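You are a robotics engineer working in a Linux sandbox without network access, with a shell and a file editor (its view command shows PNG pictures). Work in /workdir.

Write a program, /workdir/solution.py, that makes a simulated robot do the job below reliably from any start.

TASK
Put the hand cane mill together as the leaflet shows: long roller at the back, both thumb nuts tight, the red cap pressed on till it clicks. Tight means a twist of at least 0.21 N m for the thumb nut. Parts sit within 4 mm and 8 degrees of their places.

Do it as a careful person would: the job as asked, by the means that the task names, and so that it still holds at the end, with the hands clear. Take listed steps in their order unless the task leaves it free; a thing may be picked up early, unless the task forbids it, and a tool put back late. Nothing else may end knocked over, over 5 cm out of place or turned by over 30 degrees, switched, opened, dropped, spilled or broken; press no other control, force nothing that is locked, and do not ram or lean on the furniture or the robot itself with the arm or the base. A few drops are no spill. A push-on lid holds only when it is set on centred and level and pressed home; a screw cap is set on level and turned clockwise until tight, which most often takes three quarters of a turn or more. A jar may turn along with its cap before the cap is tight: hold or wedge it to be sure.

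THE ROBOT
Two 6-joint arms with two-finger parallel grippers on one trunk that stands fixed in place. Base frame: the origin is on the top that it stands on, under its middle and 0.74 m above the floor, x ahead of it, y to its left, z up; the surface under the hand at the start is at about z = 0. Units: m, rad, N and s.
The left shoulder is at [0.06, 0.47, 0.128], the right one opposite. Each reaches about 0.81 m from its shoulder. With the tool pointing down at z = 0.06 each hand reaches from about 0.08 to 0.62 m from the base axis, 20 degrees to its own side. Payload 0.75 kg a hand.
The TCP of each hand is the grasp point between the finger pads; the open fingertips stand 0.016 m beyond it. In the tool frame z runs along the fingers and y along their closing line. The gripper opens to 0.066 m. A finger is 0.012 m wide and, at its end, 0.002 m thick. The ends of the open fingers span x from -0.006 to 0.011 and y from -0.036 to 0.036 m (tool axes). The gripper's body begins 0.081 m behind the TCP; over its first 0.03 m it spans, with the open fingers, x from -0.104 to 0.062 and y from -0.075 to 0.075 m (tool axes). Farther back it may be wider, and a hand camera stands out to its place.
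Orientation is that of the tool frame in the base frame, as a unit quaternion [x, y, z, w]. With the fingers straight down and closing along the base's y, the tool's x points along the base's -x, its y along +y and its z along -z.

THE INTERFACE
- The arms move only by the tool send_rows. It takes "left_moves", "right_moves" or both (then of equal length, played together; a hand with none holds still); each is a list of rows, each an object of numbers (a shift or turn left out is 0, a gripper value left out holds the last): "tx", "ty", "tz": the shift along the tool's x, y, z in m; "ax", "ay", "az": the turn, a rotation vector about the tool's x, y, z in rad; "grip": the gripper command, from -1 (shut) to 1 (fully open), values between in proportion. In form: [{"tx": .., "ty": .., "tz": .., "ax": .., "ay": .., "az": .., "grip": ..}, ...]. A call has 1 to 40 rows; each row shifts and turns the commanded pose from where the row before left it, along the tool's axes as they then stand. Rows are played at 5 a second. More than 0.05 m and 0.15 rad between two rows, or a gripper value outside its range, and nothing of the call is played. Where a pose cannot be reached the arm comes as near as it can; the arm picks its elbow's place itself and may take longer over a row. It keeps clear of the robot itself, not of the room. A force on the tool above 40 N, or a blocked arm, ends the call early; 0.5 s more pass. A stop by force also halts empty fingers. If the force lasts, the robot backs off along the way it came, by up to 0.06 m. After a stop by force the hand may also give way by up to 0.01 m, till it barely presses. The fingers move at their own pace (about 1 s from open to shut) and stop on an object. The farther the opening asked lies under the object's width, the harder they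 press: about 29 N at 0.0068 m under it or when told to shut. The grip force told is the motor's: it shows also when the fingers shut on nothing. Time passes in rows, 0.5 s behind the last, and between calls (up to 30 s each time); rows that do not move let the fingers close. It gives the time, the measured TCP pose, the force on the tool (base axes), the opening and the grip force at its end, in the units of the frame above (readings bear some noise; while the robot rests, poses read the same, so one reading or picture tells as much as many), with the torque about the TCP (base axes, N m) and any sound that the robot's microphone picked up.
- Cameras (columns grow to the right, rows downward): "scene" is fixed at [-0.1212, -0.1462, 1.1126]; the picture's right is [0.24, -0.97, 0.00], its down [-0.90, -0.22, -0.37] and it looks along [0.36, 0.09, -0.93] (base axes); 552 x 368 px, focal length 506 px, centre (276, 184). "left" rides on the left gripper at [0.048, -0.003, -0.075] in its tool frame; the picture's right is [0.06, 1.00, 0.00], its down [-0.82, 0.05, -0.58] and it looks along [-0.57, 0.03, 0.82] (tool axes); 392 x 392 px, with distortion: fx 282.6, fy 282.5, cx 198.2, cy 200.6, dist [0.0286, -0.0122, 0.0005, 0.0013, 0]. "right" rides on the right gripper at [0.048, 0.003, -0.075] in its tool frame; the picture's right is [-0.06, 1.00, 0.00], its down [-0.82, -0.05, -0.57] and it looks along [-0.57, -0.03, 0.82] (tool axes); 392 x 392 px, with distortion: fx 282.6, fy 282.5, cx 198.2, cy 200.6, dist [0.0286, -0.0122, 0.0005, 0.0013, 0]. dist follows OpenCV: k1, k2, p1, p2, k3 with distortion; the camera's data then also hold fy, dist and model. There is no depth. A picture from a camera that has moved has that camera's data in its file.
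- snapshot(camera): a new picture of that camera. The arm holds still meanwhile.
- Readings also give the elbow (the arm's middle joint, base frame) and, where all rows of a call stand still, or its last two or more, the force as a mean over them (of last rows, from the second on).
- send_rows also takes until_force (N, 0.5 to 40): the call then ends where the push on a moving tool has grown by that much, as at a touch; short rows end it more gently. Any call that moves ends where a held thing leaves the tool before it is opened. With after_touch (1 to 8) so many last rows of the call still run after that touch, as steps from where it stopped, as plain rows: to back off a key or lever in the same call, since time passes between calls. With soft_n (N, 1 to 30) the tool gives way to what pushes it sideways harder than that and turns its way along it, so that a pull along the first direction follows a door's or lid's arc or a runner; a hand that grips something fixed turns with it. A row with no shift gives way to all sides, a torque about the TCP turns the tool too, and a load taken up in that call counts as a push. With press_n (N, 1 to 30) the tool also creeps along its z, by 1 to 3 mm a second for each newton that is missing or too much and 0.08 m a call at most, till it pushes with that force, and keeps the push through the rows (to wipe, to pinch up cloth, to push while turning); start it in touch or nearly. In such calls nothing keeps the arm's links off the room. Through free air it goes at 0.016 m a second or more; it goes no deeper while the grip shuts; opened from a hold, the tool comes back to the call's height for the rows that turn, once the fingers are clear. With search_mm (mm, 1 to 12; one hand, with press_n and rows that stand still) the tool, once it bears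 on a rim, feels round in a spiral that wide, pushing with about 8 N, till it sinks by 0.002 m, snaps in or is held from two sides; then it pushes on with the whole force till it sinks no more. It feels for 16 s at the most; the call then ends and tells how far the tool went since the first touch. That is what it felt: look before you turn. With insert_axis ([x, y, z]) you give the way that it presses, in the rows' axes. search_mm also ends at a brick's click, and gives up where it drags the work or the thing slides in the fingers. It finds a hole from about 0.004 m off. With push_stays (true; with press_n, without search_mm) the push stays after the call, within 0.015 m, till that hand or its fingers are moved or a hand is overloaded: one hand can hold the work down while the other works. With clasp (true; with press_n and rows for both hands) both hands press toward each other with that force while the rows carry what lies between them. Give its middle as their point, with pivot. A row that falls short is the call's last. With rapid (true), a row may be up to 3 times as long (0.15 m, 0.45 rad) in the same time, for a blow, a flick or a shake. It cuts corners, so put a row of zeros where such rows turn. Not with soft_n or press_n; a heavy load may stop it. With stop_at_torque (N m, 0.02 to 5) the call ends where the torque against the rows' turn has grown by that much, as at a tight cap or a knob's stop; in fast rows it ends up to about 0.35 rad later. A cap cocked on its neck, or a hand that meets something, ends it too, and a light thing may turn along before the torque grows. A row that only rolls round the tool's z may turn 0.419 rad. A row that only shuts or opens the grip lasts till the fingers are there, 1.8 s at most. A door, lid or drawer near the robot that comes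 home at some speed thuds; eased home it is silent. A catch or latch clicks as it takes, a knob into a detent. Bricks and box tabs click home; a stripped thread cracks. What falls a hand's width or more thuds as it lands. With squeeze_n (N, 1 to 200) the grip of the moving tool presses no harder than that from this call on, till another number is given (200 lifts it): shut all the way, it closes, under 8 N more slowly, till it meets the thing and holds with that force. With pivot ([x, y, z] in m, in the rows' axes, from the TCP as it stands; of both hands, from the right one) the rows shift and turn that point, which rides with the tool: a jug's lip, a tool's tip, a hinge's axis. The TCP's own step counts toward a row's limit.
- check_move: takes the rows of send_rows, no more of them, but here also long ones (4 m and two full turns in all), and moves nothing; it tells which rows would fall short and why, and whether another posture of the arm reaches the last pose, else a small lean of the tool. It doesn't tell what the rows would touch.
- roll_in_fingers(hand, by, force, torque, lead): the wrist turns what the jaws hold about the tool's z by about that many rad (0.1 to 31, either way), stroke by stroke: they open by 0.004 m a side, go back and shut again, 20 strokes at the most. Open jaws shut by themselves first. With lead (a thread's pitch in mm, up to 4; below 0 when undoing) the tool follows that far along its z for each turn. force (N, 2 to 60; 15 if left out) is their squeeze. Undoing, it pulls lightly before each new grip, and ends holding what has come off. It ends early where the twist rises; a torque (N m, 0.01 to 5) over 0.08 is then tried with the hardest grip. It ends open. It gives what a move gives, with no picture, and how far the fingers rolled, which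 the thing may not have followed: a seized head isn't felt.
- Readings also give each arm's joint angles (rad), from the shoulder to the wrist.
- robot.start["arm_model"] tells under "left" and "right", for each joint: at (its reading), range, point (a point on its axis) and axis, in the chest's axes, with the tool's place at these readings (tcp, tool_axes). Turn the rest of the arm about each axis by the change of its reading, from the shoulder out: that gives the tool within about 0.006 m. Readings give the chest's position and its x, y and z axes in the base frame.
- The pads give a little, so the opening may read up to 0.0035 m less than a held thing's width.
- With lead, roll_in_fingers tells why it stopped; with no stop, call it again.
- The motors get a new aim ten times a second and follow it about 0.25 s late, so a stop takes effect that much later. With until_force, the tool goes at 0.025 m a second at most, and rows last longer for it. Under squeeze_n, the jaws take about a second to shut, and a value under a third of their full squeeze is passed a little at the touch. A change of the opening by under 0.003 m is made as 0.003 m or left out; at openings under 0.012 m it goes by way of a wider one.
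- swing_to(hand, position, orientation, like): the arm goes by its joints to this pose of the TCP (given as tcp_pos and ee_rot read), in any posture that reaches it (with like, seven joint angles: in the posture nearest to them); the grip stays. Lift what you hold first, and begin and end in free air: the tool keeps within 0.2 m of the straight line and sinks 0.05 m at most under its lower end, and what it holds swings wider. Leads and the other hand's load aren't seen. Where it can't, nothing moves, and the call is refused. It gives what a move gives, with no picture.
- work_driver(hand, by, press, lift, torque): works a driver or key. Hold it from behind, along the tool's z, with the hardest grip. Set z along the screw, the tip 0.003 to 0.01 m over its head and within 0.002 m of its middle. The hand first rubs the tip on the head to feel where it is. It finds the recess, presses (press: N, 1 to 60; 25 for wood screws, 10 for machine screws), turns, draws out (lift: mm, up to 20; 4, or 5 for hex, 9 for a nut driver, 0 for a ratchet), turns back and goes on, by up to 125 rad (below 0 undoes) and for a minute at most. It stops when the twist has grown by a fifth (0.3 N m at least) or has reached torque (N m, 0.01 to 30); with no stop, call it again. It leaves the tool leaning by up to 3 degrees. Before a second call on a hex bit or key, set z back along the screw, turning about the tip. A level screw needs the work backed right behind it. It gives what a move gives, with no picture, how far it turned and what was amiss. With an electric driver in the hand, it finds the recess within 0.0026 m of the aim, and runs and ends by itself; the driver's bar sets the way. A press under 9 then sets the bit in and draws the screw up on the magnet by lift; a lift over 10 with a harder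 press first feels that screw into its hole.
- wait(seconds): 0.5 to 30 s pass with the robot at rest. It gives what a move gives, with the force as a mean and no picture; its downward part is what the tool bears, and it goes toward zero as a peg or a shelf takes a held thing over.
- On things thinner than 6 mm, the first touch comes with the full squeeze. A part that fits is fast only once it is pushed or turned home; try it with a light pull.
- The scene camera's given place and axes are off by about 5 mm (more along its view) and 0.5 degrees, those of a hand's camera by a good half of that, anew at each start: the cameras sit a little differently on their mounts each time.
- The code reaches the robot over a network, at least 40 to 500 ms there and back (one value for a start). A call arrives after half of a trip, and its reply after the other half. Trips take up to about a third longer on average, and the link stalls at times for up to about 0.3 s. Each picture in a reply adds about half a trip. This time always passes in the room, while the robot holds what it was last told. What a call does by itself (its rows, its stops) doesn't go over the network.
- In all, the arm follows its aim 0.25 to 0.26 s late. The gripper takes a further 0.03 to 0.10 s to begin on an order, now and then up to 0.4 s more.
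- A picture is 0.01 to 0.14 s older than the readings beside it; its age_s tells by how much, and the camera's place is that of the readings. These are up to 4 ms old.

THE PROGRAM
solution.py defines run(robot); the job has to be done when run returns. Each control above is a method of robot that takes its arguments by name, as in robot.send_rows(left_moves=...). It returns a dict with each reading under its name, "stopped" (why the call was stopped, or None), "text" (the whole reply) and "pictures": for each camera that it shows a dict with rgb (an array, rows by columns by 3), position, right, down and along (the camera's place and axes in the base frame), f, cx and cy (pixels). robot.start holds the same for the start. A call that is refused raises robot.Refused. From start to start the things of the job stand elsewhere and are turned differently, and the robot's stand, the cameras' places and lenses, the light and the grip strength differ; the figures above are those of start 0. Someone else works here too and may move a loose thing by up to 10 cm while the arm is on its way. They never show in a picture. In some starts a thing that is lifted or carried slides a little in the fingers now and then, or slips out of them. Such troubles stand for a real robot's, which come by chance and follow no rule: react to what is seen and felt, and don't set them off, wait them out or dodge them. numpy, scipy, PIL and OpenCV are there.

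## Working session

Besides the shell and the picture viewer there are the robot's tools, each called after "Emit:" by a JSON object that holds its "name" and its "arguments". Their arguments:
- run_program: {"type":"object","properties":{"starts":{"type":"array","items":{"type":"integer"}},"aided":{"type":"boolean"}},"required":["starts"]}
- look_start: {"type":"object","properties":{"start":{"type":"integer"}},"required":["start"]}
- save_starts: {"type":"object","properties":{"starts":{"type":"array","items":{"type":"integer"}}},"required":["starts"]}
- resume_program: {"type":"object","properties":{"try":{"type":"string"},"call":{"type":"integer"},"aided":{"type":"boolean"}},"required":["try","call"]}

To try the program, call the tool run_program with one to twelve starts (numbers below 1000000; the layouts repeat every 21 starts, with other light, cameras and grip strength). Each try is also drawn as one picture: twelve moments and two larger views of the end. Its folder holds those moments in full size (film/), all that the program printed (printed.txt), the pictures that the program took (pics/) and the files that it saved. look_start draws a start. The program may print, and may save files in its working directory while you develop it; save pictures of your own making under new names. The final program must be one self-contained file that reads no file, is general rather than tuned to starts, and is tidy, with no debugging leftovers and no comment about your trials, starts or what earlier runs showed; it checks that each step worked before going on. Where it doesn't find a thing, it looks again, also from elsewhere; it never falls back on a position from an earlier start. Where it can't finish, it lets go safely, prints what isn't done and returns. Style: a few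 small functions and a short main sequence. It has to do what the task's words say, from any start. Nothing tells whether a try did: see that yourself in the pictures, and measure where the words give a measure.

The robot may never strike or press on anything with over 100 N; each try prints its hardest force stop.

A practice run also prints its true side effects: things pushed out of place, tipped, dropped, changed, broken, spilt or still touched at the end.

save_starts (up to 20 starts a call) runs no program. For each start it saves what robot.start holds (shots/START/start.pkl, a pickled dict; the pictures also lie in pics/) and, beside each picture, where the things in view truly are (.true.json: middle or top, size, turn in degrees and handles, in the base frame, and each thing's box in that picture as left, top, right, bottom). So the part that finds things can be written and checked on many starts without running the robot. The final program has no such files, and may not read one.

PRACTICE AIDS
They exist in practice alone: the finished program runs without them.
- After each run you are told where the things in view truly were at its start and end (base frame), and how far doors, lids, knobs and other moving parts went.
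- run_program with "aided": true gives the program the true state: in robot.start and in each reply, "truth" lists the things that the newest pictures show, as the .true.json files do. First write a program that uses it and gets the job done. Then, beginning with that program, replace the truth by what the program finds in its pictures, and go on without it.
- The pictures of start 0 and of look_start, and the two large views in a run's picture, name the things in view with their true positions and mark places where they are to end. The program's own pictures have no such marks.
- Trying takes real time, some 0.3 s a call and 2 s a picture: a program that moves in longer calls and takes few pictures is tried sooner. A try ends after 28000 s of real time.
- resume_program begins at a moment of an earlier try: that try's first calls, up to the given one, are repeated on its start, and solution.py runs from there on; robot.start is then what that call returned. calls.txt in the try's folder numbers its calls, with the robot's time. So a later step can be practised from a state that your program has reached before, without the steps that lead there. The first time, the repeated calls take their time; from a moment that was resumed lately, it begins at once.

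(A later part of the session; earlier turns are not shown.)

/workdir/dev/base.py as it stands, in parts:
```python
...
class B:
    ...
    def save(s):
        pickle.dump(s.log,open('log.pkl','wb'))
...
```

View /tmp/g77.png

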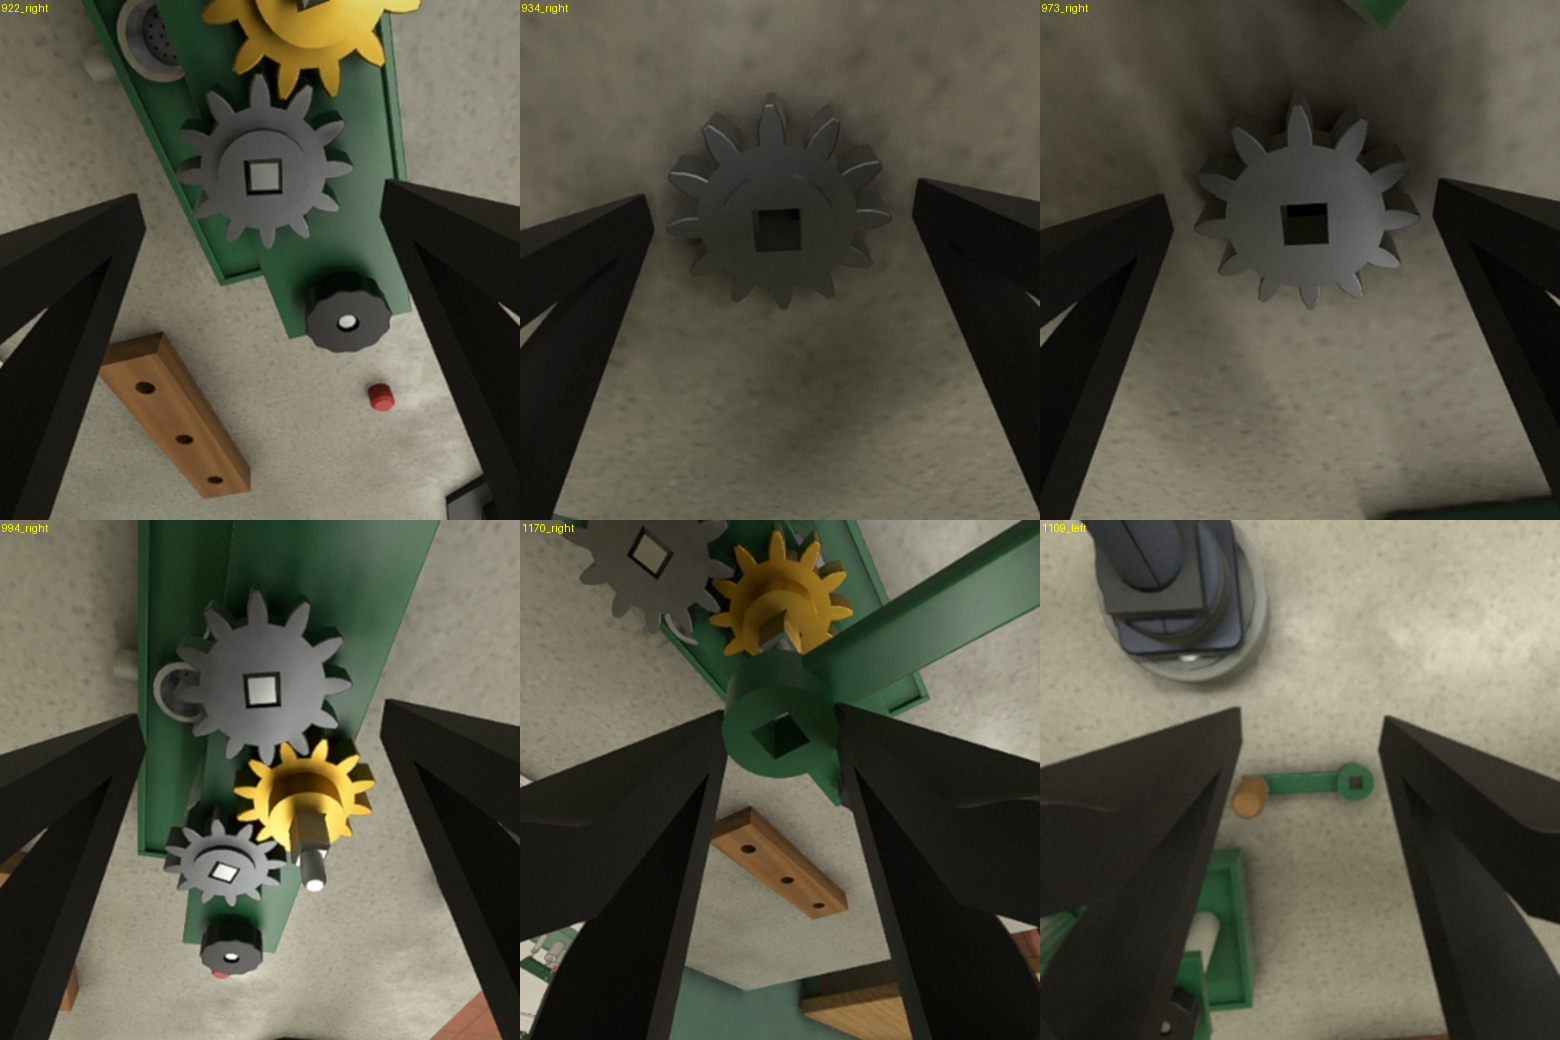

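```bash
cd /workdir; cat src/g_finding.py; cat src/b_shapes.py
```

```text
# ---------------------------------------------------------------- finding things in pictures

TABLE = (-40, -740), (700, 740)
FAR_SIDE = (520, -400), (690, 400)
Candidate = namedtuple('Candidate', 'score thing')


def resting_poses(name, tilt, floor):
    """The ways in which a thing may rest on a floor, tilted by so many degrees, with its core over the origin."""
    angles = range(0, 180 if name == 'spacer' else 360, 15) if tilt % 180 else KINDS[name].turns
    return [resting(SHAPES[name], spin(angle * DEG) @ frame(turn=(0, tilt * DEG, 0)), (0, 0, floor)) for angle in angles]


def levelled(shape, pose, rest):
    """A pose with the place and the turn of the first one, and the height and the lean of the second."""
    was, now = apply(rest, shape.core), apply(pose, shape.core)
    return spin(yaw_of(pose @ inv(rest)), (*now[:2], was[2])) @ frame(-was) @ rest


def racked(pose, screens):
    """The pose, raised to the floor of the rack's holes if it stands in the rack."""
    inside = any(shape is SHAPES['rack'] and shape.distance((inv(place) @ pose)[None, :3, 3])[0] < 1 for shape, place in screens)
    return above(pose, RACK_FLOOR * (inside and tilt_of(pose) < 1))


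def distances(screens, points, limit):
    """How far each point is from the nearest of the screens, up to a limit."""
    least = np.full(len(points), float(limit))
    for shape, pose in screens:
        local = apply(inv(pose), points)
        near = length(local - shape.middle) < shape.radius + limit
        least[near] = np.minimum(least[near], shape.distance(local[near]))
    return least


def likely_spots(views, tint, floor, height, spacing, screens, area):
    """Places on a floor that known things don't take up and that show the given tint, if there is one, at a height."""
    spots = np.mgrid[area[0][0]:area[1][0]:spacing, area[0][1]:area[1][1]:spacing, height:height + 1].reshape(3, -1).T
    if floor in DECKS:
        spots = spots[distances(screens, spots - [0, 0, height - floor], 3) < 3]
    if tint != ANY:
        votes = np.zeros(len(spots))
        for view in views:
            seen = view.frames(spots)
            x, y = view.pixels(spots[seen]).round().astype(int).T
            votes[seen] += np.where(view.tints[tint][y, x], 1, -0.5 * view.free[y, x])
        spots = spots[votes > 0]
    margin = 3 if floor in DECKS else 12
    return spots[distances(screens, spots, margin) >= margin] * [1, 1, 0]


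def best_views(views, points, screens):
    """Those views that show most of the points from near by."""
    merits = [view.sees(points, screens).mean() / norm(view.camera[:3, 3] - points[0]) for view in views]
    return [views[i] for i in np.argsort(merits)[::-1][:5] if merits[i] > 0.4 * max(merits)]


def best_spot(views, shape, rest, spots, blur):
    """The score and the pose of the spot at which a shape that rests in a given way meets the most edges."""
    middle, scores, count = spots.mean(0), np.zeros(len(spots)), 10
    for view in views:
        points, _, normals, cues = view.outline(shape, frame(middle) @ rest, 5 * blur)
        scores += view.support(view.pixels(points + (spots - middle)[:, None]), normals, cues, blur).sum(1)
        count += len(points)
    return scores.max() / np.sqrt(count), frame(spots[scores.argmax()]) @ rest


def rough_poses(views, name, tilt, floor, spacing, screens, area):
    """The most promising poses of a thing in an area, three at one place at the most."""
    shape, rests, scored, kept = SHAPES[name], resting_poses(name, tilt, floor), [], []
    core = apply(rests[0], shape.core)
    spots = likely_spots(views, KINDS[name].tint, floor, core[2], spacing, screens, area)
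    patches = np.unique(spots // (22 * spacing), axis=0, return_inverse=True)[1].ravel()
    for here in (spots[patches == patch] for patch in set(patches)):
        near = best_views(views, here[::len(here) // 8 + 1] + core, ())
        scored += [best_spot(near, LOOKS[name], rest, here, min(2.8, 0.4 * spacing)) for rest in rests if near]
    for _, pose in sorted(scored, key=lambda entry: -entry[0]):
        rivals = [other for other in kept if norm(apply(other, shape.core) - apply(pose, shape.core)) < 25]
        if len(kept) < 16 and len(rivals) < 3 and all(abs(gap(pose, other)) @ [1, 1, 1, 20, 20, 20] > 9 for other in rivals):
            kept.append(pose)
    return kept


def evidence(views, shape, pose, screens):
    """How far beyond chance the shape's outline meets edges in the views."""
    support = [view.support(*view.edges(shape, pose, screens, 6)[2:], 1.2) for view in views]
    return sum(map(np.sum, support)) / np.sqrt(10 + sum(map(len, support)))


def candidates(views, name, tilt, floor, screens, area=TABLE):
    """The places at which a thing that rests on a floor at a given tilt fits the views best."""
    shape, lying = SHAPES[name], tilt % 180
    spacing = max(5 if lying else 3, round(shape.radius / 21))
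    for rest in rough_poses(views, name, tilt, floor, spacing, screens, area):
        rest, spot = racked(rest, screens), apply(rest, shape.core) * [1, 1, 0]
        near = best_views(views, apply(rest, shape.core) + circle(20, 0, sides=6), screens)
        if lying:
            spots = spot + np.mgrid[-8:9:2, -8:9:2, :1].reshape(3, -1).T
            rest = max((best_spot(near, shape, spin((end + turn) * DEG) @ frame(-spot) @ rest, spots, 1.2)
                        for end in (0, 180) for turn in (-8, -4, 0, 4, 8)), key=lambda entry: entry[0])[1]
        pose = fit(near, shape, rest, (2 * spacing, 2 * spacing, spacing / 3, .008, .008, .15), frame(apply(rest, shape.core)),
                   spans=(3, 2) if lying else (min(8, spacing + 2), 4, 3, 2), screens=screens).pose
        yield Candidate(evidence(near, shape, pose, screens), Thing(name, levelled(shape, pose, rest)))


def assign(wanted, found):
    """The best candidate for each of the wanted names, no two at one place."""
    places = [[] for _ in wanted]
    for candidate in sorted(found, key=lambda candidate: -candidate.score):
        place = next((place for place in places if place and norm((place[0].thing.middle - candidate.thing.middle)[:2]) < 30), None)
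        places.append([candidate]) if place is None else place.append(candidate)
    table = [[next((candidate for candidate in place if candidate.thing.name == name), Candidate(0, None)) for place in places]
             for name in wanted]
    scores = np.array([[candidate.score for candidate in row] for row in table])
    log('FOUND', *[(wanted[r], round(float(scores[r, c]), 1)) for r, c in zip(*linear_sum_assignment(scores, maximize=True))])
    return [table[row][column] for row, column in zip(*linear_sum_assignment(scores, maximize=True))]


def locate(bench, views, names, area=TABLE):
    """Adds the missing things of the given names to the bench, where they explain the views best."""
    wanted = [name for name in names for _ in range(bench.missing(name))]
    if not wanted:
        return
    screens = [(thing.shape, thing.pose) for thing in bench.things if thing.name in KINDS] + FIXTURES
    found = [candidate for name in set(wanted) for candidate in candidates(views, name, 0, KINDS[name].height, screens, area)]
    weak = {name for name, candidate in zip(wanted, assign(wanted, found)) if candidate.score < 4.7}
    for family in MAY_LIE:
        for name in family & set(wanted) if family & weak else ():
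            found += candidates([view.without(screens) for view in views], name, 90, 0, screens)
    bench.things += [candidate.thing for candidate in assign(wanted, found) if candidate.score > 2.7]


# ---------------------------------------------------------------- calibration

FOOT_POINTS = np.array([(x, y, FLOOR) for x in (-130, 0, 130) for y in (-58, 58)] + [(*stud, 120) for stud in STUDS])
READING_ERRORS = np.array([.04] * 6 + [2] * 3 + [.004] * 2)


def calibrate_camera(arm):
    """Finds where the camera sits on the hand, from the fingertips in its picture."""
    view = arm.look()
    view.screens = []
    tips = Shape(*fingers(arm.width, FINGER[:2]))
    found = fit([view], tips, arm.pose, [3, 3, 4, .004, .004, .004], view.camera, spans=(30, 15, 6, 3, 2, 2))
    arm.mount = inv(found.pose) @ view.camera


def sightings(bench, views, things, span):
    """Where points of the things show: numbers of view and thing, the point on the thing, and its direction in the view."""
    for (v, view), (t, thing) in itertools.product(enumerate(views), enumerate(things)):
        whole = thing is bench.foot
        points = FOOT_POINTS if whole else thing.shape.core[None]
        points = points[view.frames(apply(thing.pose, points))]
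        if len(points):
            screens = [(other.shape, other.pose) for other in things if other is not thing]
            found = fit([view], thing.shape, thing.pose, (15, 15, 15, .05, .05, .08) if whole else (15, 15, .1, .001, .001, .1),
                        start=slide(view, thing.shape, thing.pose, span, screens), screens=screens,
                        spans=(12, 8, 5, 3, 2, 2) if whole else (3, 2, 2))
            if found.quality > 0.5 and found.count > (150 if whole else 20):
                yield from ((v, t, point, unit(apply(inv(view.camera) @ found.pose, point))) for point in points)


def calibrate(bench, views, span):
    """Corrects both arms' readings and the places of the things so that all views agree."""
    things = [thing for thing in bench.things if thing.name in ('foot', *HOLDS)]
    seen = list(sightings(bench, views, things, span))
    if len(seen) < 12:
        raise Trouble('the foot does not show well enough')
    which_view, which_thing, points, rays = map(np.array, zip(*seen))

    def unpack(values):
        errors = dict(zip(bench.arms, values[:22].reshape(2, -1) * READING_ERRORS))
        poses = [spin(turn / 20, thing.middle + [20 * x, 20 * y, 0]) @ frame(-thing.middle) @ thing.pose
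                 for thing, (x, y, turn) in zip(things, values[22:].reshape(-1, 3))]
        return errors, np.array([view.arm.camera(view.angles, errors[view.arm]) for view in views]), np.array(poses)

    def misfit(values):
        _, cameras, poses = unpack(values)
        relative = inv(cameras)[which_view] @ poses[which_thing]
        expected = unit(np.einsum('nij,nj->ni', relative[:, :3, :3], points) + relative[:, :3, 3])
        return np.r_[(expected - rays)[:, :2].ravel() / 0.0015, values]

    errors, cameras, poses = unpack(least_squares(misfit, np.zeros(22 + 3 * len(things)), loss='soft_l1', ftol=1e-3).x)
    for arm in bench.arms:
        arm.correct(errors[arm])
    for view, camera in zip(views, cameras):
        view.camera = camera
    for thing, pose in zip(things, poses):
        thing.pose = pose
    log('CAL', len(seen), [(arm.zero / DEG, arm.shift) for arm in bench.arms])


# ---------------------------------------------------------------- shapes

ANY, DARK, LIGHT, GREEN, BRASS, RED, UNSEEN = range(7)
COLOUR_STEPS = np.array([[0, 0, 0], [-.58, -.58, -.58], [.58, .58, .58], [-1, 1.2, -.2], [.8, .4, -1.2],
                         [1.2, -.8, -.4]], np.float32)


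def bounds(points):
    middle = (points.min(0) + points.max(0)) / 2
    return middle, norm(points - middle, axis=1).max()


class Solid:
    """A convex body. Its cue tells how its colour differs from what lies behind it."""

    def __init__(self, points, cue=ANY):
        self.points, self.cue = np.array(points, float), cue
        hull = ConvexHull(self.points)
        self.planes = np.unique(hull.equations.round(5), axis=0)
        faces, edges = hull.equations[:, :3], []
        for i, k in itertools.product(range(len(faces)), range(3)):
            j = hull.neighbors[i, k]
            if j > i and faces[i] @ faces[j] < 0.9999:
                a, b = self.points[np.delete(hull.simplices[i], k)]
                forward = np.cross(faces[i], faces[j]) @ (b - a) > 0
                edges.append([a, b, faces[i], faces[j]] if forward else [b, a, faces[i], faces[j]])
        self.edges = np.array(edges)
        self.middle, self.radius = bounds(self.points)

    def moved(self, pose):
        twin = copy.copy(self)
        twin.points, twin.middle, twin.planes = apply(pose, self.points), apply(pose, self.middle), self.planes @ inv(pose)
        twin.edges = self.edges @ pose[:3, :3].T + np.outer([1, 1, 0, 0], pose[:3, 3])
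        return twin

    def contour(self, eye):
        """The edges that bound the body as seen from the eye, all running the same way round."""
        front = ((eye - self.edges[:, :1]) * self.edges[:, 2:]).sum(2) > 0
        return np.concatenate([self.edges[front[:, 0] & ~front[:, 1], :2],
                               self.edges[front[:, 1] & ~front[:, 0], 1::-1]])

    def hides(self, eye, points, pad):
        rate = self.planes[:, :3] @ (points - eye).T + 1e-9
        cross = (pad - self.planes @ np.r_[eye, 1])[:, None] / rate
        return np.where(rate < 0, cross, 0).max(0).clip(0) < np.where(rate > 0, cross, 1).min(0).clip(None, 1)

    def distance(self, points):
        return (self.planes[:, :3] @ points.T + self.planes[:, 3:]).max(0)


class Shape:
    """Solids, with marks on and under them (closed lines such as the mouths of holes) and skins that only give contours."""

    def __init__(self, *solids, marks=(), under=(), skins=()):
        self.solids, self.marks, self.under, self.skins = solids, marks, under, skins
        self.drawn = [solid for solid in (*solids, *skins) if solid.cue != UNSEEN]
        self.points = np.vstack([solid.points for solid in solids])
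        self.middle, self.radius = bounds(self.points)
        self.height, self.core = self.points[:, 2].max(), max(solids, key=lambda solid: solid.radius).middle

    @cached_property
    def cloud(self):
        """Points along all edges, a few millimetres apart."""
        points = np.vstack([np.linspace(a, b, int(norm(b - a) / 4) + 2)
                            for solid in self.solids for a, b in solid.edges[:, :2]])
        return points[np.unique(np.round(points / 3), axis=0, return_index=True)[1]]

    def hides(self, eye, points, pad):
        hidden, rays = np.zeros(len(points), bool), unit(points - eye)
        for solid in self.solids:
            ahead = solid.middle - eye
            near = ~hidden & (ahead @ ahead - (rays @ ahead) ** 2 < (solid.radius + 1) ** 2)
            if near.any():
                hidden[near] = solid.hides(eye, points[near], pad)
        return hidden

    def distance(self, points):
        return np.min([solid.distance(points) for solid in self.solids], 0)

    def outline(self, eye, step):
        """Points on the edges that show from the eye, with their directions and cues."""
        lines = [(solid.contour(eye), solid.cue) for solid in self.drawn]
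        solid_count = sum(len(ends) for ends, _ in lines)
        lines += [(np.stack([loop, np.roll(loop, -1, 0)], 1), cue) for loop, cue in (*self.marks, *self.under * int(eye[2] < 0))]
        ends = np.concatenate([ends for ends, _ in lines])
        cues = np.concatenate([np.full(len(ends), cue) for ends, cue in lines])
        run = ends[:, 1] - ends[:, 0]
        reached = np.cumsum(norm(run, axis=1))
        marks = np.arange(step / 2, reached[-1], step)
        i = np.searchsorted(reached, marks)
        along = unit(run[i])
        points = ends[i, 1] - along * (reached[i] - marks)[:, None]
        beside = points + 0.2 * unit(np.cross(points - eye, along))
        inner = (i < solid_count) & self.hides(eye, 3 * beside - 2 * eye, 0)
        shown = ~self.hides(eye, np.where((i < solid_count)[:, None], beside, points), -0.1)
        return points[shown], along[shown], np.where(inner, ANY, cues[i])[shown]


def merged(parts):
    """One shape made of several, given as (shape, pose)."""
    return Shape(*[solid.moved(pose) for shape, pose in parts for solid in shape.solids],
                 marks=[(apply(pose, loop), cue) for shape, pose in parts for loop, cue in shape.marks],
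                 skins=[skin.moved(pose) for shape, pose in parts for skin in shape.skins])


def resting(shape, attitude, spot):
    """The pose, turned like the attitude, in which a shape has its core over a spot and its lowest point as high."""
    under = np.r_[apply(attitude, shape.core)[:2], apply(attitude, shape.points)[:, 2].min()]
    return frame(spot - under) @ attitude


def end_for_end(shape, pose):
    return pose @ frame(shape.core, (0, np.pi, 0)) @ frame(-shape.core)


def circle(radius, z, x=0, y=0, sides=40):
    angles = np.arange(sides) * 2 * np.pi / sides
    return np.c_[x + radius * np.cos(angles), y + radius * np.sin(angles), np.full(sides, z)]


def square(side, z):
    return np.array([[1, 1, 0], [-1, 1, 0], [-1, -1, 0], [1, -1, 0]]) * side / 2 + [0, 0, z]


def rod(*rings, at=(0, 0), cue=ANY):
    """A round body through rings given as (radius, height)."""
    return Solid(np.vstack([circle(radius, z, *at) for radius, z in rings]), cue)


def box(xs, ys, zs, cue=ANY):
    return Solid(list(itertools.product(xs, ys, zs)), cue)


FINGER = [(-1.7, 8.2, -0.06, 1.65, 16.1), (-14.8, 15.4, 3.6, 17.6, -20), (-26, 21, 6.6, 32, -50), (-16, 16, 9, 38, -81)]


def fingers(width, sections=FINGER):
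    """Both fingers, from their cross-sections: the spans in x and y at each z."""
    return [Solid([(x, side * (width / 2 + y), z) for *spans, z in sections
                   for x, y in itertools.product(spans[:2], spans[2:])], DARK) for side in (-1, 1)]


HAND_BODY = (box((-30, 30), (-75, 75), (-108, -81)), box((30, 62), (-13, 13), (-100, -72)),
             box((-114, -30), (-23, 23), (-142, -98)), box((-42, 25), (-35, 35), (-235, -108)))
UPPER_ARM = Shape(box((-25, 30), (-35, 35), (130, 330)), box((-25, 90), (-45, 45), (265, 335)))
FOREARM = Shape(box((-28, 28), (-40, 40), (0, 320)))


@lru_cache
def hand(width):
    return Shape(*fingers(width), *HAND_BODY)


def clearance(movers, obstacles):
    """The least distance between two sets of (shape, pose), up to 30; the table counts too."""
    least, middles = 30, np.array([apply(place, other.middle) for other, place in obstacles])
    for shape, pose in movers:
        corners, back = apply(pose, shape.points), inv(pose)
        least = min(least, corners[:, 2].min() + 8)
        for (other, place), apart in zip(obstacles, shape.distance(apply(back, middles))):
            if apart < other.radius + least and other.distance(apply(inv(place) @ pose, [shape.middle]))[0] < shape.radius + least:
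                least = min(least, shape.distance(apply(back @ place, other.cloud)).min(),
                            other.distance(apply(inv(place), corners)).min())
    return least
```

```bash
cd /workdir; python3 - <<'EOF'
import glob,os
from PIL import Image, ImageDraw
def files(s): return sorted(glob.glob(f'runs/047_start{s}/pics/*.png'),key=lambda f:(int(os.path.basename(f).split('_')[0]),f))
import numpy as np, json
# the true end view, enlarged round the mill
M=Image.new('RGB',(5*320,2*320))
for i,s in enumerate(range(75,85)):
    f=sorted(glob.glob(f'runs/047_start{s}/film/*.png'))[-1]; im=Image.open(f).convert('RGB'); a=np.array(im).astype(int)
    red=(a[...,0]>1.9*a[...,1])&(a[...,0]>140)&(a[...,2]<80)
    g=(a[...,1]>1.3*a[...,0])&(a[...,1]>1.2*a[...,2])
    import cv2
    sc=cv2.blur(red.astype(np.float32),(7,7))*cv2.blur(g.astype(np.float32),(61,61)); y,x=np.unravel_index(sc.argmax(),sc.shape)
    c=im.crop((x-45,y-45,x+45,y+45)).resize((320,320),Image.LANCZOS); ImageDraw.Draw(c).text((2,2),str(s),fill=(255,255,0)); M.paste(c,((i%5)*320,(i//5)*320))
M.save('/tmp/audit_a.png')
# hand camera: the pictures with the most yellow gear + grey beside it among the last ones
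M=Image.new('RGB',(6*265,5*265))
for i,s in enumerate(range(75,85)):
    fs=[f for f in files(s) if 'scene' not in f]
    def yellow(f):
        a=np.array(Image.open(f).convert('RGB')).astype(int); return ((a[...,0]>1.15*a[...,1])&(a[...,1]>2.0*a[...,2])&(a[...,0]>90))[:200].sum()
    def green_held(f):
        a=np.array(Image.open(f).convert('RGB')).astype(int)[140:200,170:230]; return ((a[...,1]>1.3*a[...,0])).mean()
    k=[j for j in range(len(fs)-1,0,-1) if yellow(fs[j])>1500 and green_held(fs[j])>0.5]
    pick=[fs[k[0]],fs[min(k[0]+1,len(fs)-1)],fs[-1]] if k else fs[-3:]
    for j,f in enumerate(pick):
        c=Image.open(f).convert('RGB').crop((30,0,362,332)).resize((265,265),Image.LANCZOS); ImageDraw.Draw(c).text((2,2),f'{s} '+os.path.basename(f)[:-4],fill=(255,0,255)); M.paste(c,(((i%2)*3+j)*265,(i//2)*265))
M.save('/tmp/audit_b.png')
EOF
cat src/f_bench.py src/i_plan.py
```

```text
# ---------------------------------------------------------------- the bench: what stands where, and moving over it

FIXTURES = [(Shape(rod((60, 0), (60, 75)), rod((35, 75), (35, 600))), frame()),
            *[(Shape(rod((105, 0), (105, 12)), rod((70, 12), (70, 150))), frame((60, y, 0))) for y in (-470, 470)]]


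class Thing:
    def __init__(self, name, pose, lost=False):
        self.name, self.pose, self.lost = name, pose, lost
        self.known = self.fitted = False

    @property
    def shape(self):
        return SHAPES[self.name]

    @property
    def middle(self):
        return apply(self.pose, self.shape.core)

    @property
    def top(self):
        return apply(self.pose, self.shape.points)[:, 2].max()

    @property
    def bottom(self):
        return apply(self.pose, self.shape.points)[:, 2].min()

    @property
    def lying(self):
        return 1 < tilt_of(self.pose) < 2.3

    @property
    def swings(self):
        """Whether the thing is heavy enough to swing upright when it is lifted by its top end."""
        return self.lying and self.name in ROLLERS

    @property
    def upturned(self):
        return tilt_of(self.pose) >= 2.3 and self.name in UPTURNED_HOLDS

    @property
    def hold(self):
        return (UPTURNED_HOLDS if self.upturned else HOLDS)[self.name]

    def give_up(self):
        """Notes that the thing must be looked for again, and ends what is being done."""
        self.lost = True
        raise Trouble('the %s is not where it should be' % self.name)


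class Bench:
    def __init__(self, robot):
        self.robot = robot
        self.arms = [Arm(robot, 'left'), Arm(robot, 'right')]
        self.things = []

    @property
    def foot(self):
        for thing in self.things:
            if thing.name == 'foot':
                return thing
        raise Trouble('the foot does not show')

    def other(self, arm):
        return self.arms[arm is self.arms[0]]

    def nearest(self, point):
        return min(self.arms, key=lambda arm: norm(arm.shoulder - point))

    def loose(self, name=None):
        """The parts, or those of one name, that are not yet on the mill."""
        return [thing for thing in self.things if thing.name in HOLDS and not thing.fitted and name in (None, thing.name)]

    def missing(self, name):
        return KINDS[name].count - sum(thing.name == name for thing in self.things)

    def standing(self, *omit):
        """All things that no hand holds, as (shape, pose)."""
        omit += tuple(arm.held for arm in self.arms)
        return [(thing.shape, thing.pose) for thing in self.things if thing not in omit]

    def obstacles(self, arm, *omit):
        other = self.other(arm)
        return self.standing(*omit) + FIXTURES + other.bodies(other.joints)

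    def room(self, arm, path, obstacles):
        """The least clearance on the way from where the arm is through a list of joint angles."""
        least = 30
        for a, b in zip([arm.joints, *path], path):
            for angles in np.linspace(a, b, int(abs(b - a) @ [30, 30, 20, 10, 10, 5]) + 2)[1:]:
                least = min(least, clearance(arm.bodies(angles), obstacles), arm.base_room(angles) + 22)
        return least

    def routes(self, arm, goal):
        """Ways to a pose: straight there, over the tallest of the loose things, or in a bow round the robot's trunk."""
        start, end, lowest = arm.pose, arm.solve(goal), 0
        if norm((goal - start)[:2, 3]) < 100:
            yield [end]
        else:
            lowest = start[2, 3] - arm.lowest + 15 + max((thing.top for thing in self.loose() if thing is not arm.held), default=0)
        heights, ahead = sorted({max(z, lowest) for z in (130, 190, 250, 320, 400)}), frame((130, 0, 0))
        for tucked, z in itertools.product((None, 300), heights):
            yield [raised(arm, start, z), raised(arm, start, z, tucked), raised(arm, goal, z, tucked), raised(arm, goal, z), end]
        for z, low in itertools.product(heights, (190, 130, 0)):
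            yield [raised(arm, start, low), raised(arm, ahead @ start, z), raised(arm, ahead @ goal, z), raised(arm, goal, low), end]

    def travel(self, arm, goal):
        """Takes the tool to a pose in free air, over whatever is in the way."""
        if not arm.reaches(goal):
            raise Trouble('a pose is out of reach')
        obstacles = self.obstacles(arm)
        needed = min(20, *(clearance(arm.bodies(angles), obstacles) - 2 for angles in (arm.joints, arm.solve(goal))))
        for route in self.routes(arm, goal):
            if self.room(arm, route, obstacles) >= needed:
                return arm.follow(route, 25 if arm.held else 35)
        raise Trouble('no free way for the %s arm' % arm.side)

    def lift(self, arm, z):
        """Raises a hand till it and its load are above a height."""
        if arm.lowest < z - 5:
            arm.follow([raised(arm, arm.pose, arm.pose[2, 3] + rise) for rise in np.linspace(0, z - arm.lowest, 6)[1:]], 15, False)

    def park(self, arm):
        side = np.sign(arm.shoulder[1])
        rest = frame((270, 540 * side, 310)) @ tool_axes(0.3 * side, 0)
        if norm(gap(arm.pose, rest)[:3]) > 30:
            self.travel(arm, rest)

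    def mill(self, *omit):
        """The foot and what has been put on it, as one shape."""
        return merged([(thing.shape, inv(self.foot.pose) @ thing.pose) for thing in self.things
                       if (thing.fitted or thing is self.foot) and thing not in omit])

    def move_mill(self, pose):
        shift = pose @ inv(self.foot.pose)
        for thing in self.things:
            if thing.fitted or thing is self.foot:
                thing.pose = shift @ thing.pose


def raised(arm, pose, z, radius=None):
    """Joint angles that hold the tool at height z or more over a pose, drawn in to a radius or as its reach asks."""
    pose, outward = above(pose, max(0, z - pose[2, 3])), (pose[:3, 3] - arm.shoulder) * [1, 1, 0]
    for pull in np.arange(max(0, norm(outward) - (radius or np.inf)), 400, 15):
        if arm.reaches(frame(-pull * unit(outward)) @ pose):
            return arm.solve(frame(-pull * unit(outward)) @ pose)
    return arm.solve(frame(arm.shoulder + [0, 0, z - 128] + 300 * unit(outward)) @ tool_axes(bearing(arm, pose[:3, 3]), 0.3))


def bearing(arm, point):
    return np.arctan2(point[1] - arm.shoulder[1], point[0] - arm.shoulder[0])


def viewpoint(arm, target, distance, heading, slant):
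    """The tool pose from which the hand's camera sees the target in the middle, looking slant off the vertical."""
    pose = tool_axes(heading, slant - 35 * DEG)
    camera = pose @ arm.mount
    return frame(target - distance * camera[:3, 2] - camera[:3, 3]) @ pose


def viewpoints(bench, arm, target, distances):
    """Free poses for looking at a point, the handiest first."""
    for aside, distance, slant in itertools.product((0, -.6, .6, -1.3, 1.3), distances, (.45, .2, .75, .95)):
        goal = viewpoint(arm, np.array(target), distance, bearing(arm, target) + aside, slant)
        if arm.reaches(goal, 0.03) and clearance(arm.bodies(arm.solve(goal)), bench.obstacles(arm)) > 25:
            yield goal


def varied(arm, goals, count):
    """Those of the goals whose joint angles are as unlike each other as can be."""
    goals = list(goals)
    angles, chosen = np.reshape([arm.solve(goal) for goal in goals], (-1, 6)) * [2, 1, 1, 1, 1, .3], [0][:len(goals)]
    while len(chosen) < min(count, len(goals)):
        chosen.append(norm(angles[:, None] - angles[chosen], axis=2).min(1).argmax())
    return [goals[i] for i in sorted(chosen, key=lambda i: angles[i, 5])]


def tour(bench, arm, goals):
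    """Pictures from those of the poses that the arm can get to."""
    bench.park(bench.other(arm))
    views = []
    for goal in goals:
        with suppress(Trouble):
            bench.travel(arm, goal)
            views.append(arm.look())
    return views


# ---------------------------------------------------------------- choosing an arm and a grip

# seats: gives the poses at which a thing may end; rise: the height that it is lowered from.
Goal = namedtuple('Goal', 'seats rise coaxial', defaults=(45, False))
# grip: the tool's pose on the thing as it rests; grasp: the thing's pose in the tool once it is lifted.
Plan = namedtuple('Plan', 'cost arm thing grip grasp seat', defaults=(None,) * 5)
LEANS = np.radians([0, 12, 24, 36, 45, -12, -24, -36])
SIDE_LEANS = np.radians([24, 36, 41, 45, 50, 54, 70, 90, -24, -36, -41, -45, -50, -54, -70, -90])
DEEP = PAD - [0, 0, 3]


def tipped(thing, angle):
    """The pose of a thing that lies, when its top end has been raised till it leans by the angle."""
    pose = spin(np.arctan2(thing.pose[1, 2], thing.pose[0, 2]), thing.pose[:3, 3]) @ frame(turn=(0, angle, 0))
    return above(pose, thing.bottom - apply(pose, thing.shape.points)[:, 2].min())


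def hinged(thing, grasp, part):
    """The tool's pose on a roller that has swung part of the way up between the fingers, to end in the given grasp."""
    tool, point = tipped(thing, 0) @ inv(grasp), apply(inv(grasp), DEEP)
    return frame(apply(tipped(thing, (1 - part) * tilt_of(thing.pose)), point) - apply(tool, DEEP)) @ tool


def grasps(hold, leans, headings, point):
    """Poses of a thing in the tool, with a point between the fingers on its axis."""
    for lean, heading in itertools.product(leans, headings):
        height = hold.tips + (FINGER[0][4] - point[2]) * np.cos(lean) + 5 * np.sin(abs(lean))
        yield inv(frame((0, 0, height)) @ tool_axes(heading * DEG, lean) @ frame(-point))


def grips(thing, coaxial):
    """The ways to take a thing, each as the tool poses that it passes in doing so, and the grasp that results."""
    hold, flip = thing.hold, frame((0, 0, thing.shape.height), (0, np.pi, 0))
    if thing.swings:
        return [([hinged(thing, grasp, part) for part in (0, 1 / 3, 1)], grasp)
                for grasp in grasps(hold, LEANS, hold.headings[:2], PAD)]
    leans, point = (LEANS[:1], PAD * [0, 1, 1]) if coaxial else (SIDE_LEANS, DEEP) if thing.lying else (LEANS, PAD)
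    options = [grasp @ flip if thing.upturned else grasp for grasp in grasps(hold, leans, hold.headings, point)]
    poses = [thing.pose, thing.pose @ flip] if thing.name == 'spacer' else [thing.pose]
    return [([pose @ inv(grasp)], grasp) for pose in poses for grasp in options]


def effort(arm, poses, rise, width, obstacles, floor=0):
    """How awkward it is to work at the first of some tool poses, pass the others and rise; infinite if it can't be done."""
    work, poses = poses[0], [*poses, above(poses[-1], rise)]
    if work[2, 2] > -0.53 or apply(work, hand(width).points)[:, 2].min() < floor - 2:
        return np.inf
    if not all(arm.reaches(pose, 0.08) for pose in poses):
        return np.inf
    angles = [arm.solve(pose) for pose in poses]
    room = min(clearance(arm.bodies(joints, width)[:3], obstacles) for joints in angles)
    if room < 1.5:
        return np.inf
    failures = sum(norm((work - pose)[:2, 3]) < 25 and abs(work - pose)[:3, :3].max() < 0.3 for pose in arm.mishaps)
    return ((np.pi - tilt_of(work)) / (15 * DEG) + 10 * abs(work[2, 1]) + 8 * max(0, 1.0 - min(joints[2] for joints in angles))
            + 0.4 * abs(angles[0][5]) + 30 / (room + 3) + 0.4 * max(0, 15 - arm.base_room(angles[0])) + 2.5 * failures)


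def opening(thing, margin):
    return min(OPEN, thing.hold.width + margin)


def cheapest(plans):
    return min(plans, key=lambda plan: plan.cost, default=Plan(np.inf))


def takings(bench, thing, omit=None, coaxial=False):
    """The ways to take a thing, with how awkward each is."""
    obstacles, floor = bench.standing(thing, omit) + FIXTURES, min(thing.bottom, 2)
    return [Plan(effort(arm, tools, 50, opening(thing, 14), obstacles, floor), arm, thing, inv(thing.pose) @ tools[0], grasp)
            for tools, grasp in grips(thing, coaxial) for arm in bench.arms]


def plan_move(bench, thing, goal):
    """The least awkward way to take a thing to its goal."""
    best, known, obstacles, seats = Plan(np.inf, thing=thing), {}, bench.standing(thing) + FIXTURES, list(goal.seats(thing))
    for plan in sorted(takings(bench, thing, coaxial=goal.coaxial), key=lambda plan: plan.cost):
        for seat in seats if plan.cost < best.cost else ():
            pose = seat @ inv(plan.grasp)
            key = plan.arm, *np.round(pose[:3] * [20, 20, 20, .3]).ravel()
            if key not in known:
                known[key] = effort(plan.arm, [pose], goal.rise, opening(thing, 8), obstacles)
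            best = cheapest([best, plan._replace(cost=plan.cost + 1.5 * known[key], seat=seat)])
    return best


def upright(thing, place):
    """Poses at which a thing stands at a place, at any turn."""
    return turns(place @ spin(yaw_of(inv(place) @ (tipped(thing, 0) if thing.lying else thing.pose))), 15)


def roomy(bench, thing, seats):
    """Those of some seats on the table at which a thing keeps clear of all others."""
    obstacles = bench.standing(thing) + FIXTURES
    return [seat for seat in seats if clearance([(thing.shape, above(seat, 10))], obstacles) > 12]


def on_table(bench, spots):
    return Goal(lambda thing: roomy(bench, thing, [seat for spot in spots for seat in upright(thing, frame(spot))]))


def on_its_side(bench, spot, direction):
    attitudes = turns(spin(direction) @ frame(turn=(0, np.pi / 2, 0)), 15)
    return Goal(lambda thing: roomy(bench, thing, [resting(thing.shape, attitude, spot) for attitude in attitudes]))


def free_spots(bench, thing):
    """Free places on the table, well apart, those that both arms reach best first."""
    spots, chosen = np.mgrid[60:480:20, -400:401:20, :1].reshape(3, -1).T, []
    room = (np.min([distances(bench.standing(thing) + FIXTURES, spots + [0, 0, z], 100) for z in (5, 20)], 0)
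            - min(30, norm(thing.shape.points[:, :2], axis=1).max()))
    reach = np.max([norm(spots[:, :2] - arm.shoulder[:2], axis=1) for arm in bench.arms], 0)
    order = np.argsort(np.maximum(reach, 500) - 1.5 * np.minimum(room, 60))
    for spot in spots[order[room[order] > 20]]:
        if all(norm(spot - other) > 50 for other in chosen) and on_table(bench, [spot]).seats(thing):
            chosen.append(spot)
    return chosen


def stopover(bench, thing, stops, goal, limit):
    """That one of the stops, if any, by way of which a thing gets to its goal less awkwardly than the limit."""
    home, best = thing.pose, None
    for stop in stops:
        there = plan_move(bench, thing, stop)
        if there.cost < limit:
            thing.pose = there.seat
            cost = max(there.cost, plan_move(bench, thing, goal).cost)
            thing.pose = home
            if cost < limit:
                best, limit = stop, cost
        if limit < 14:
            break
    return best
```

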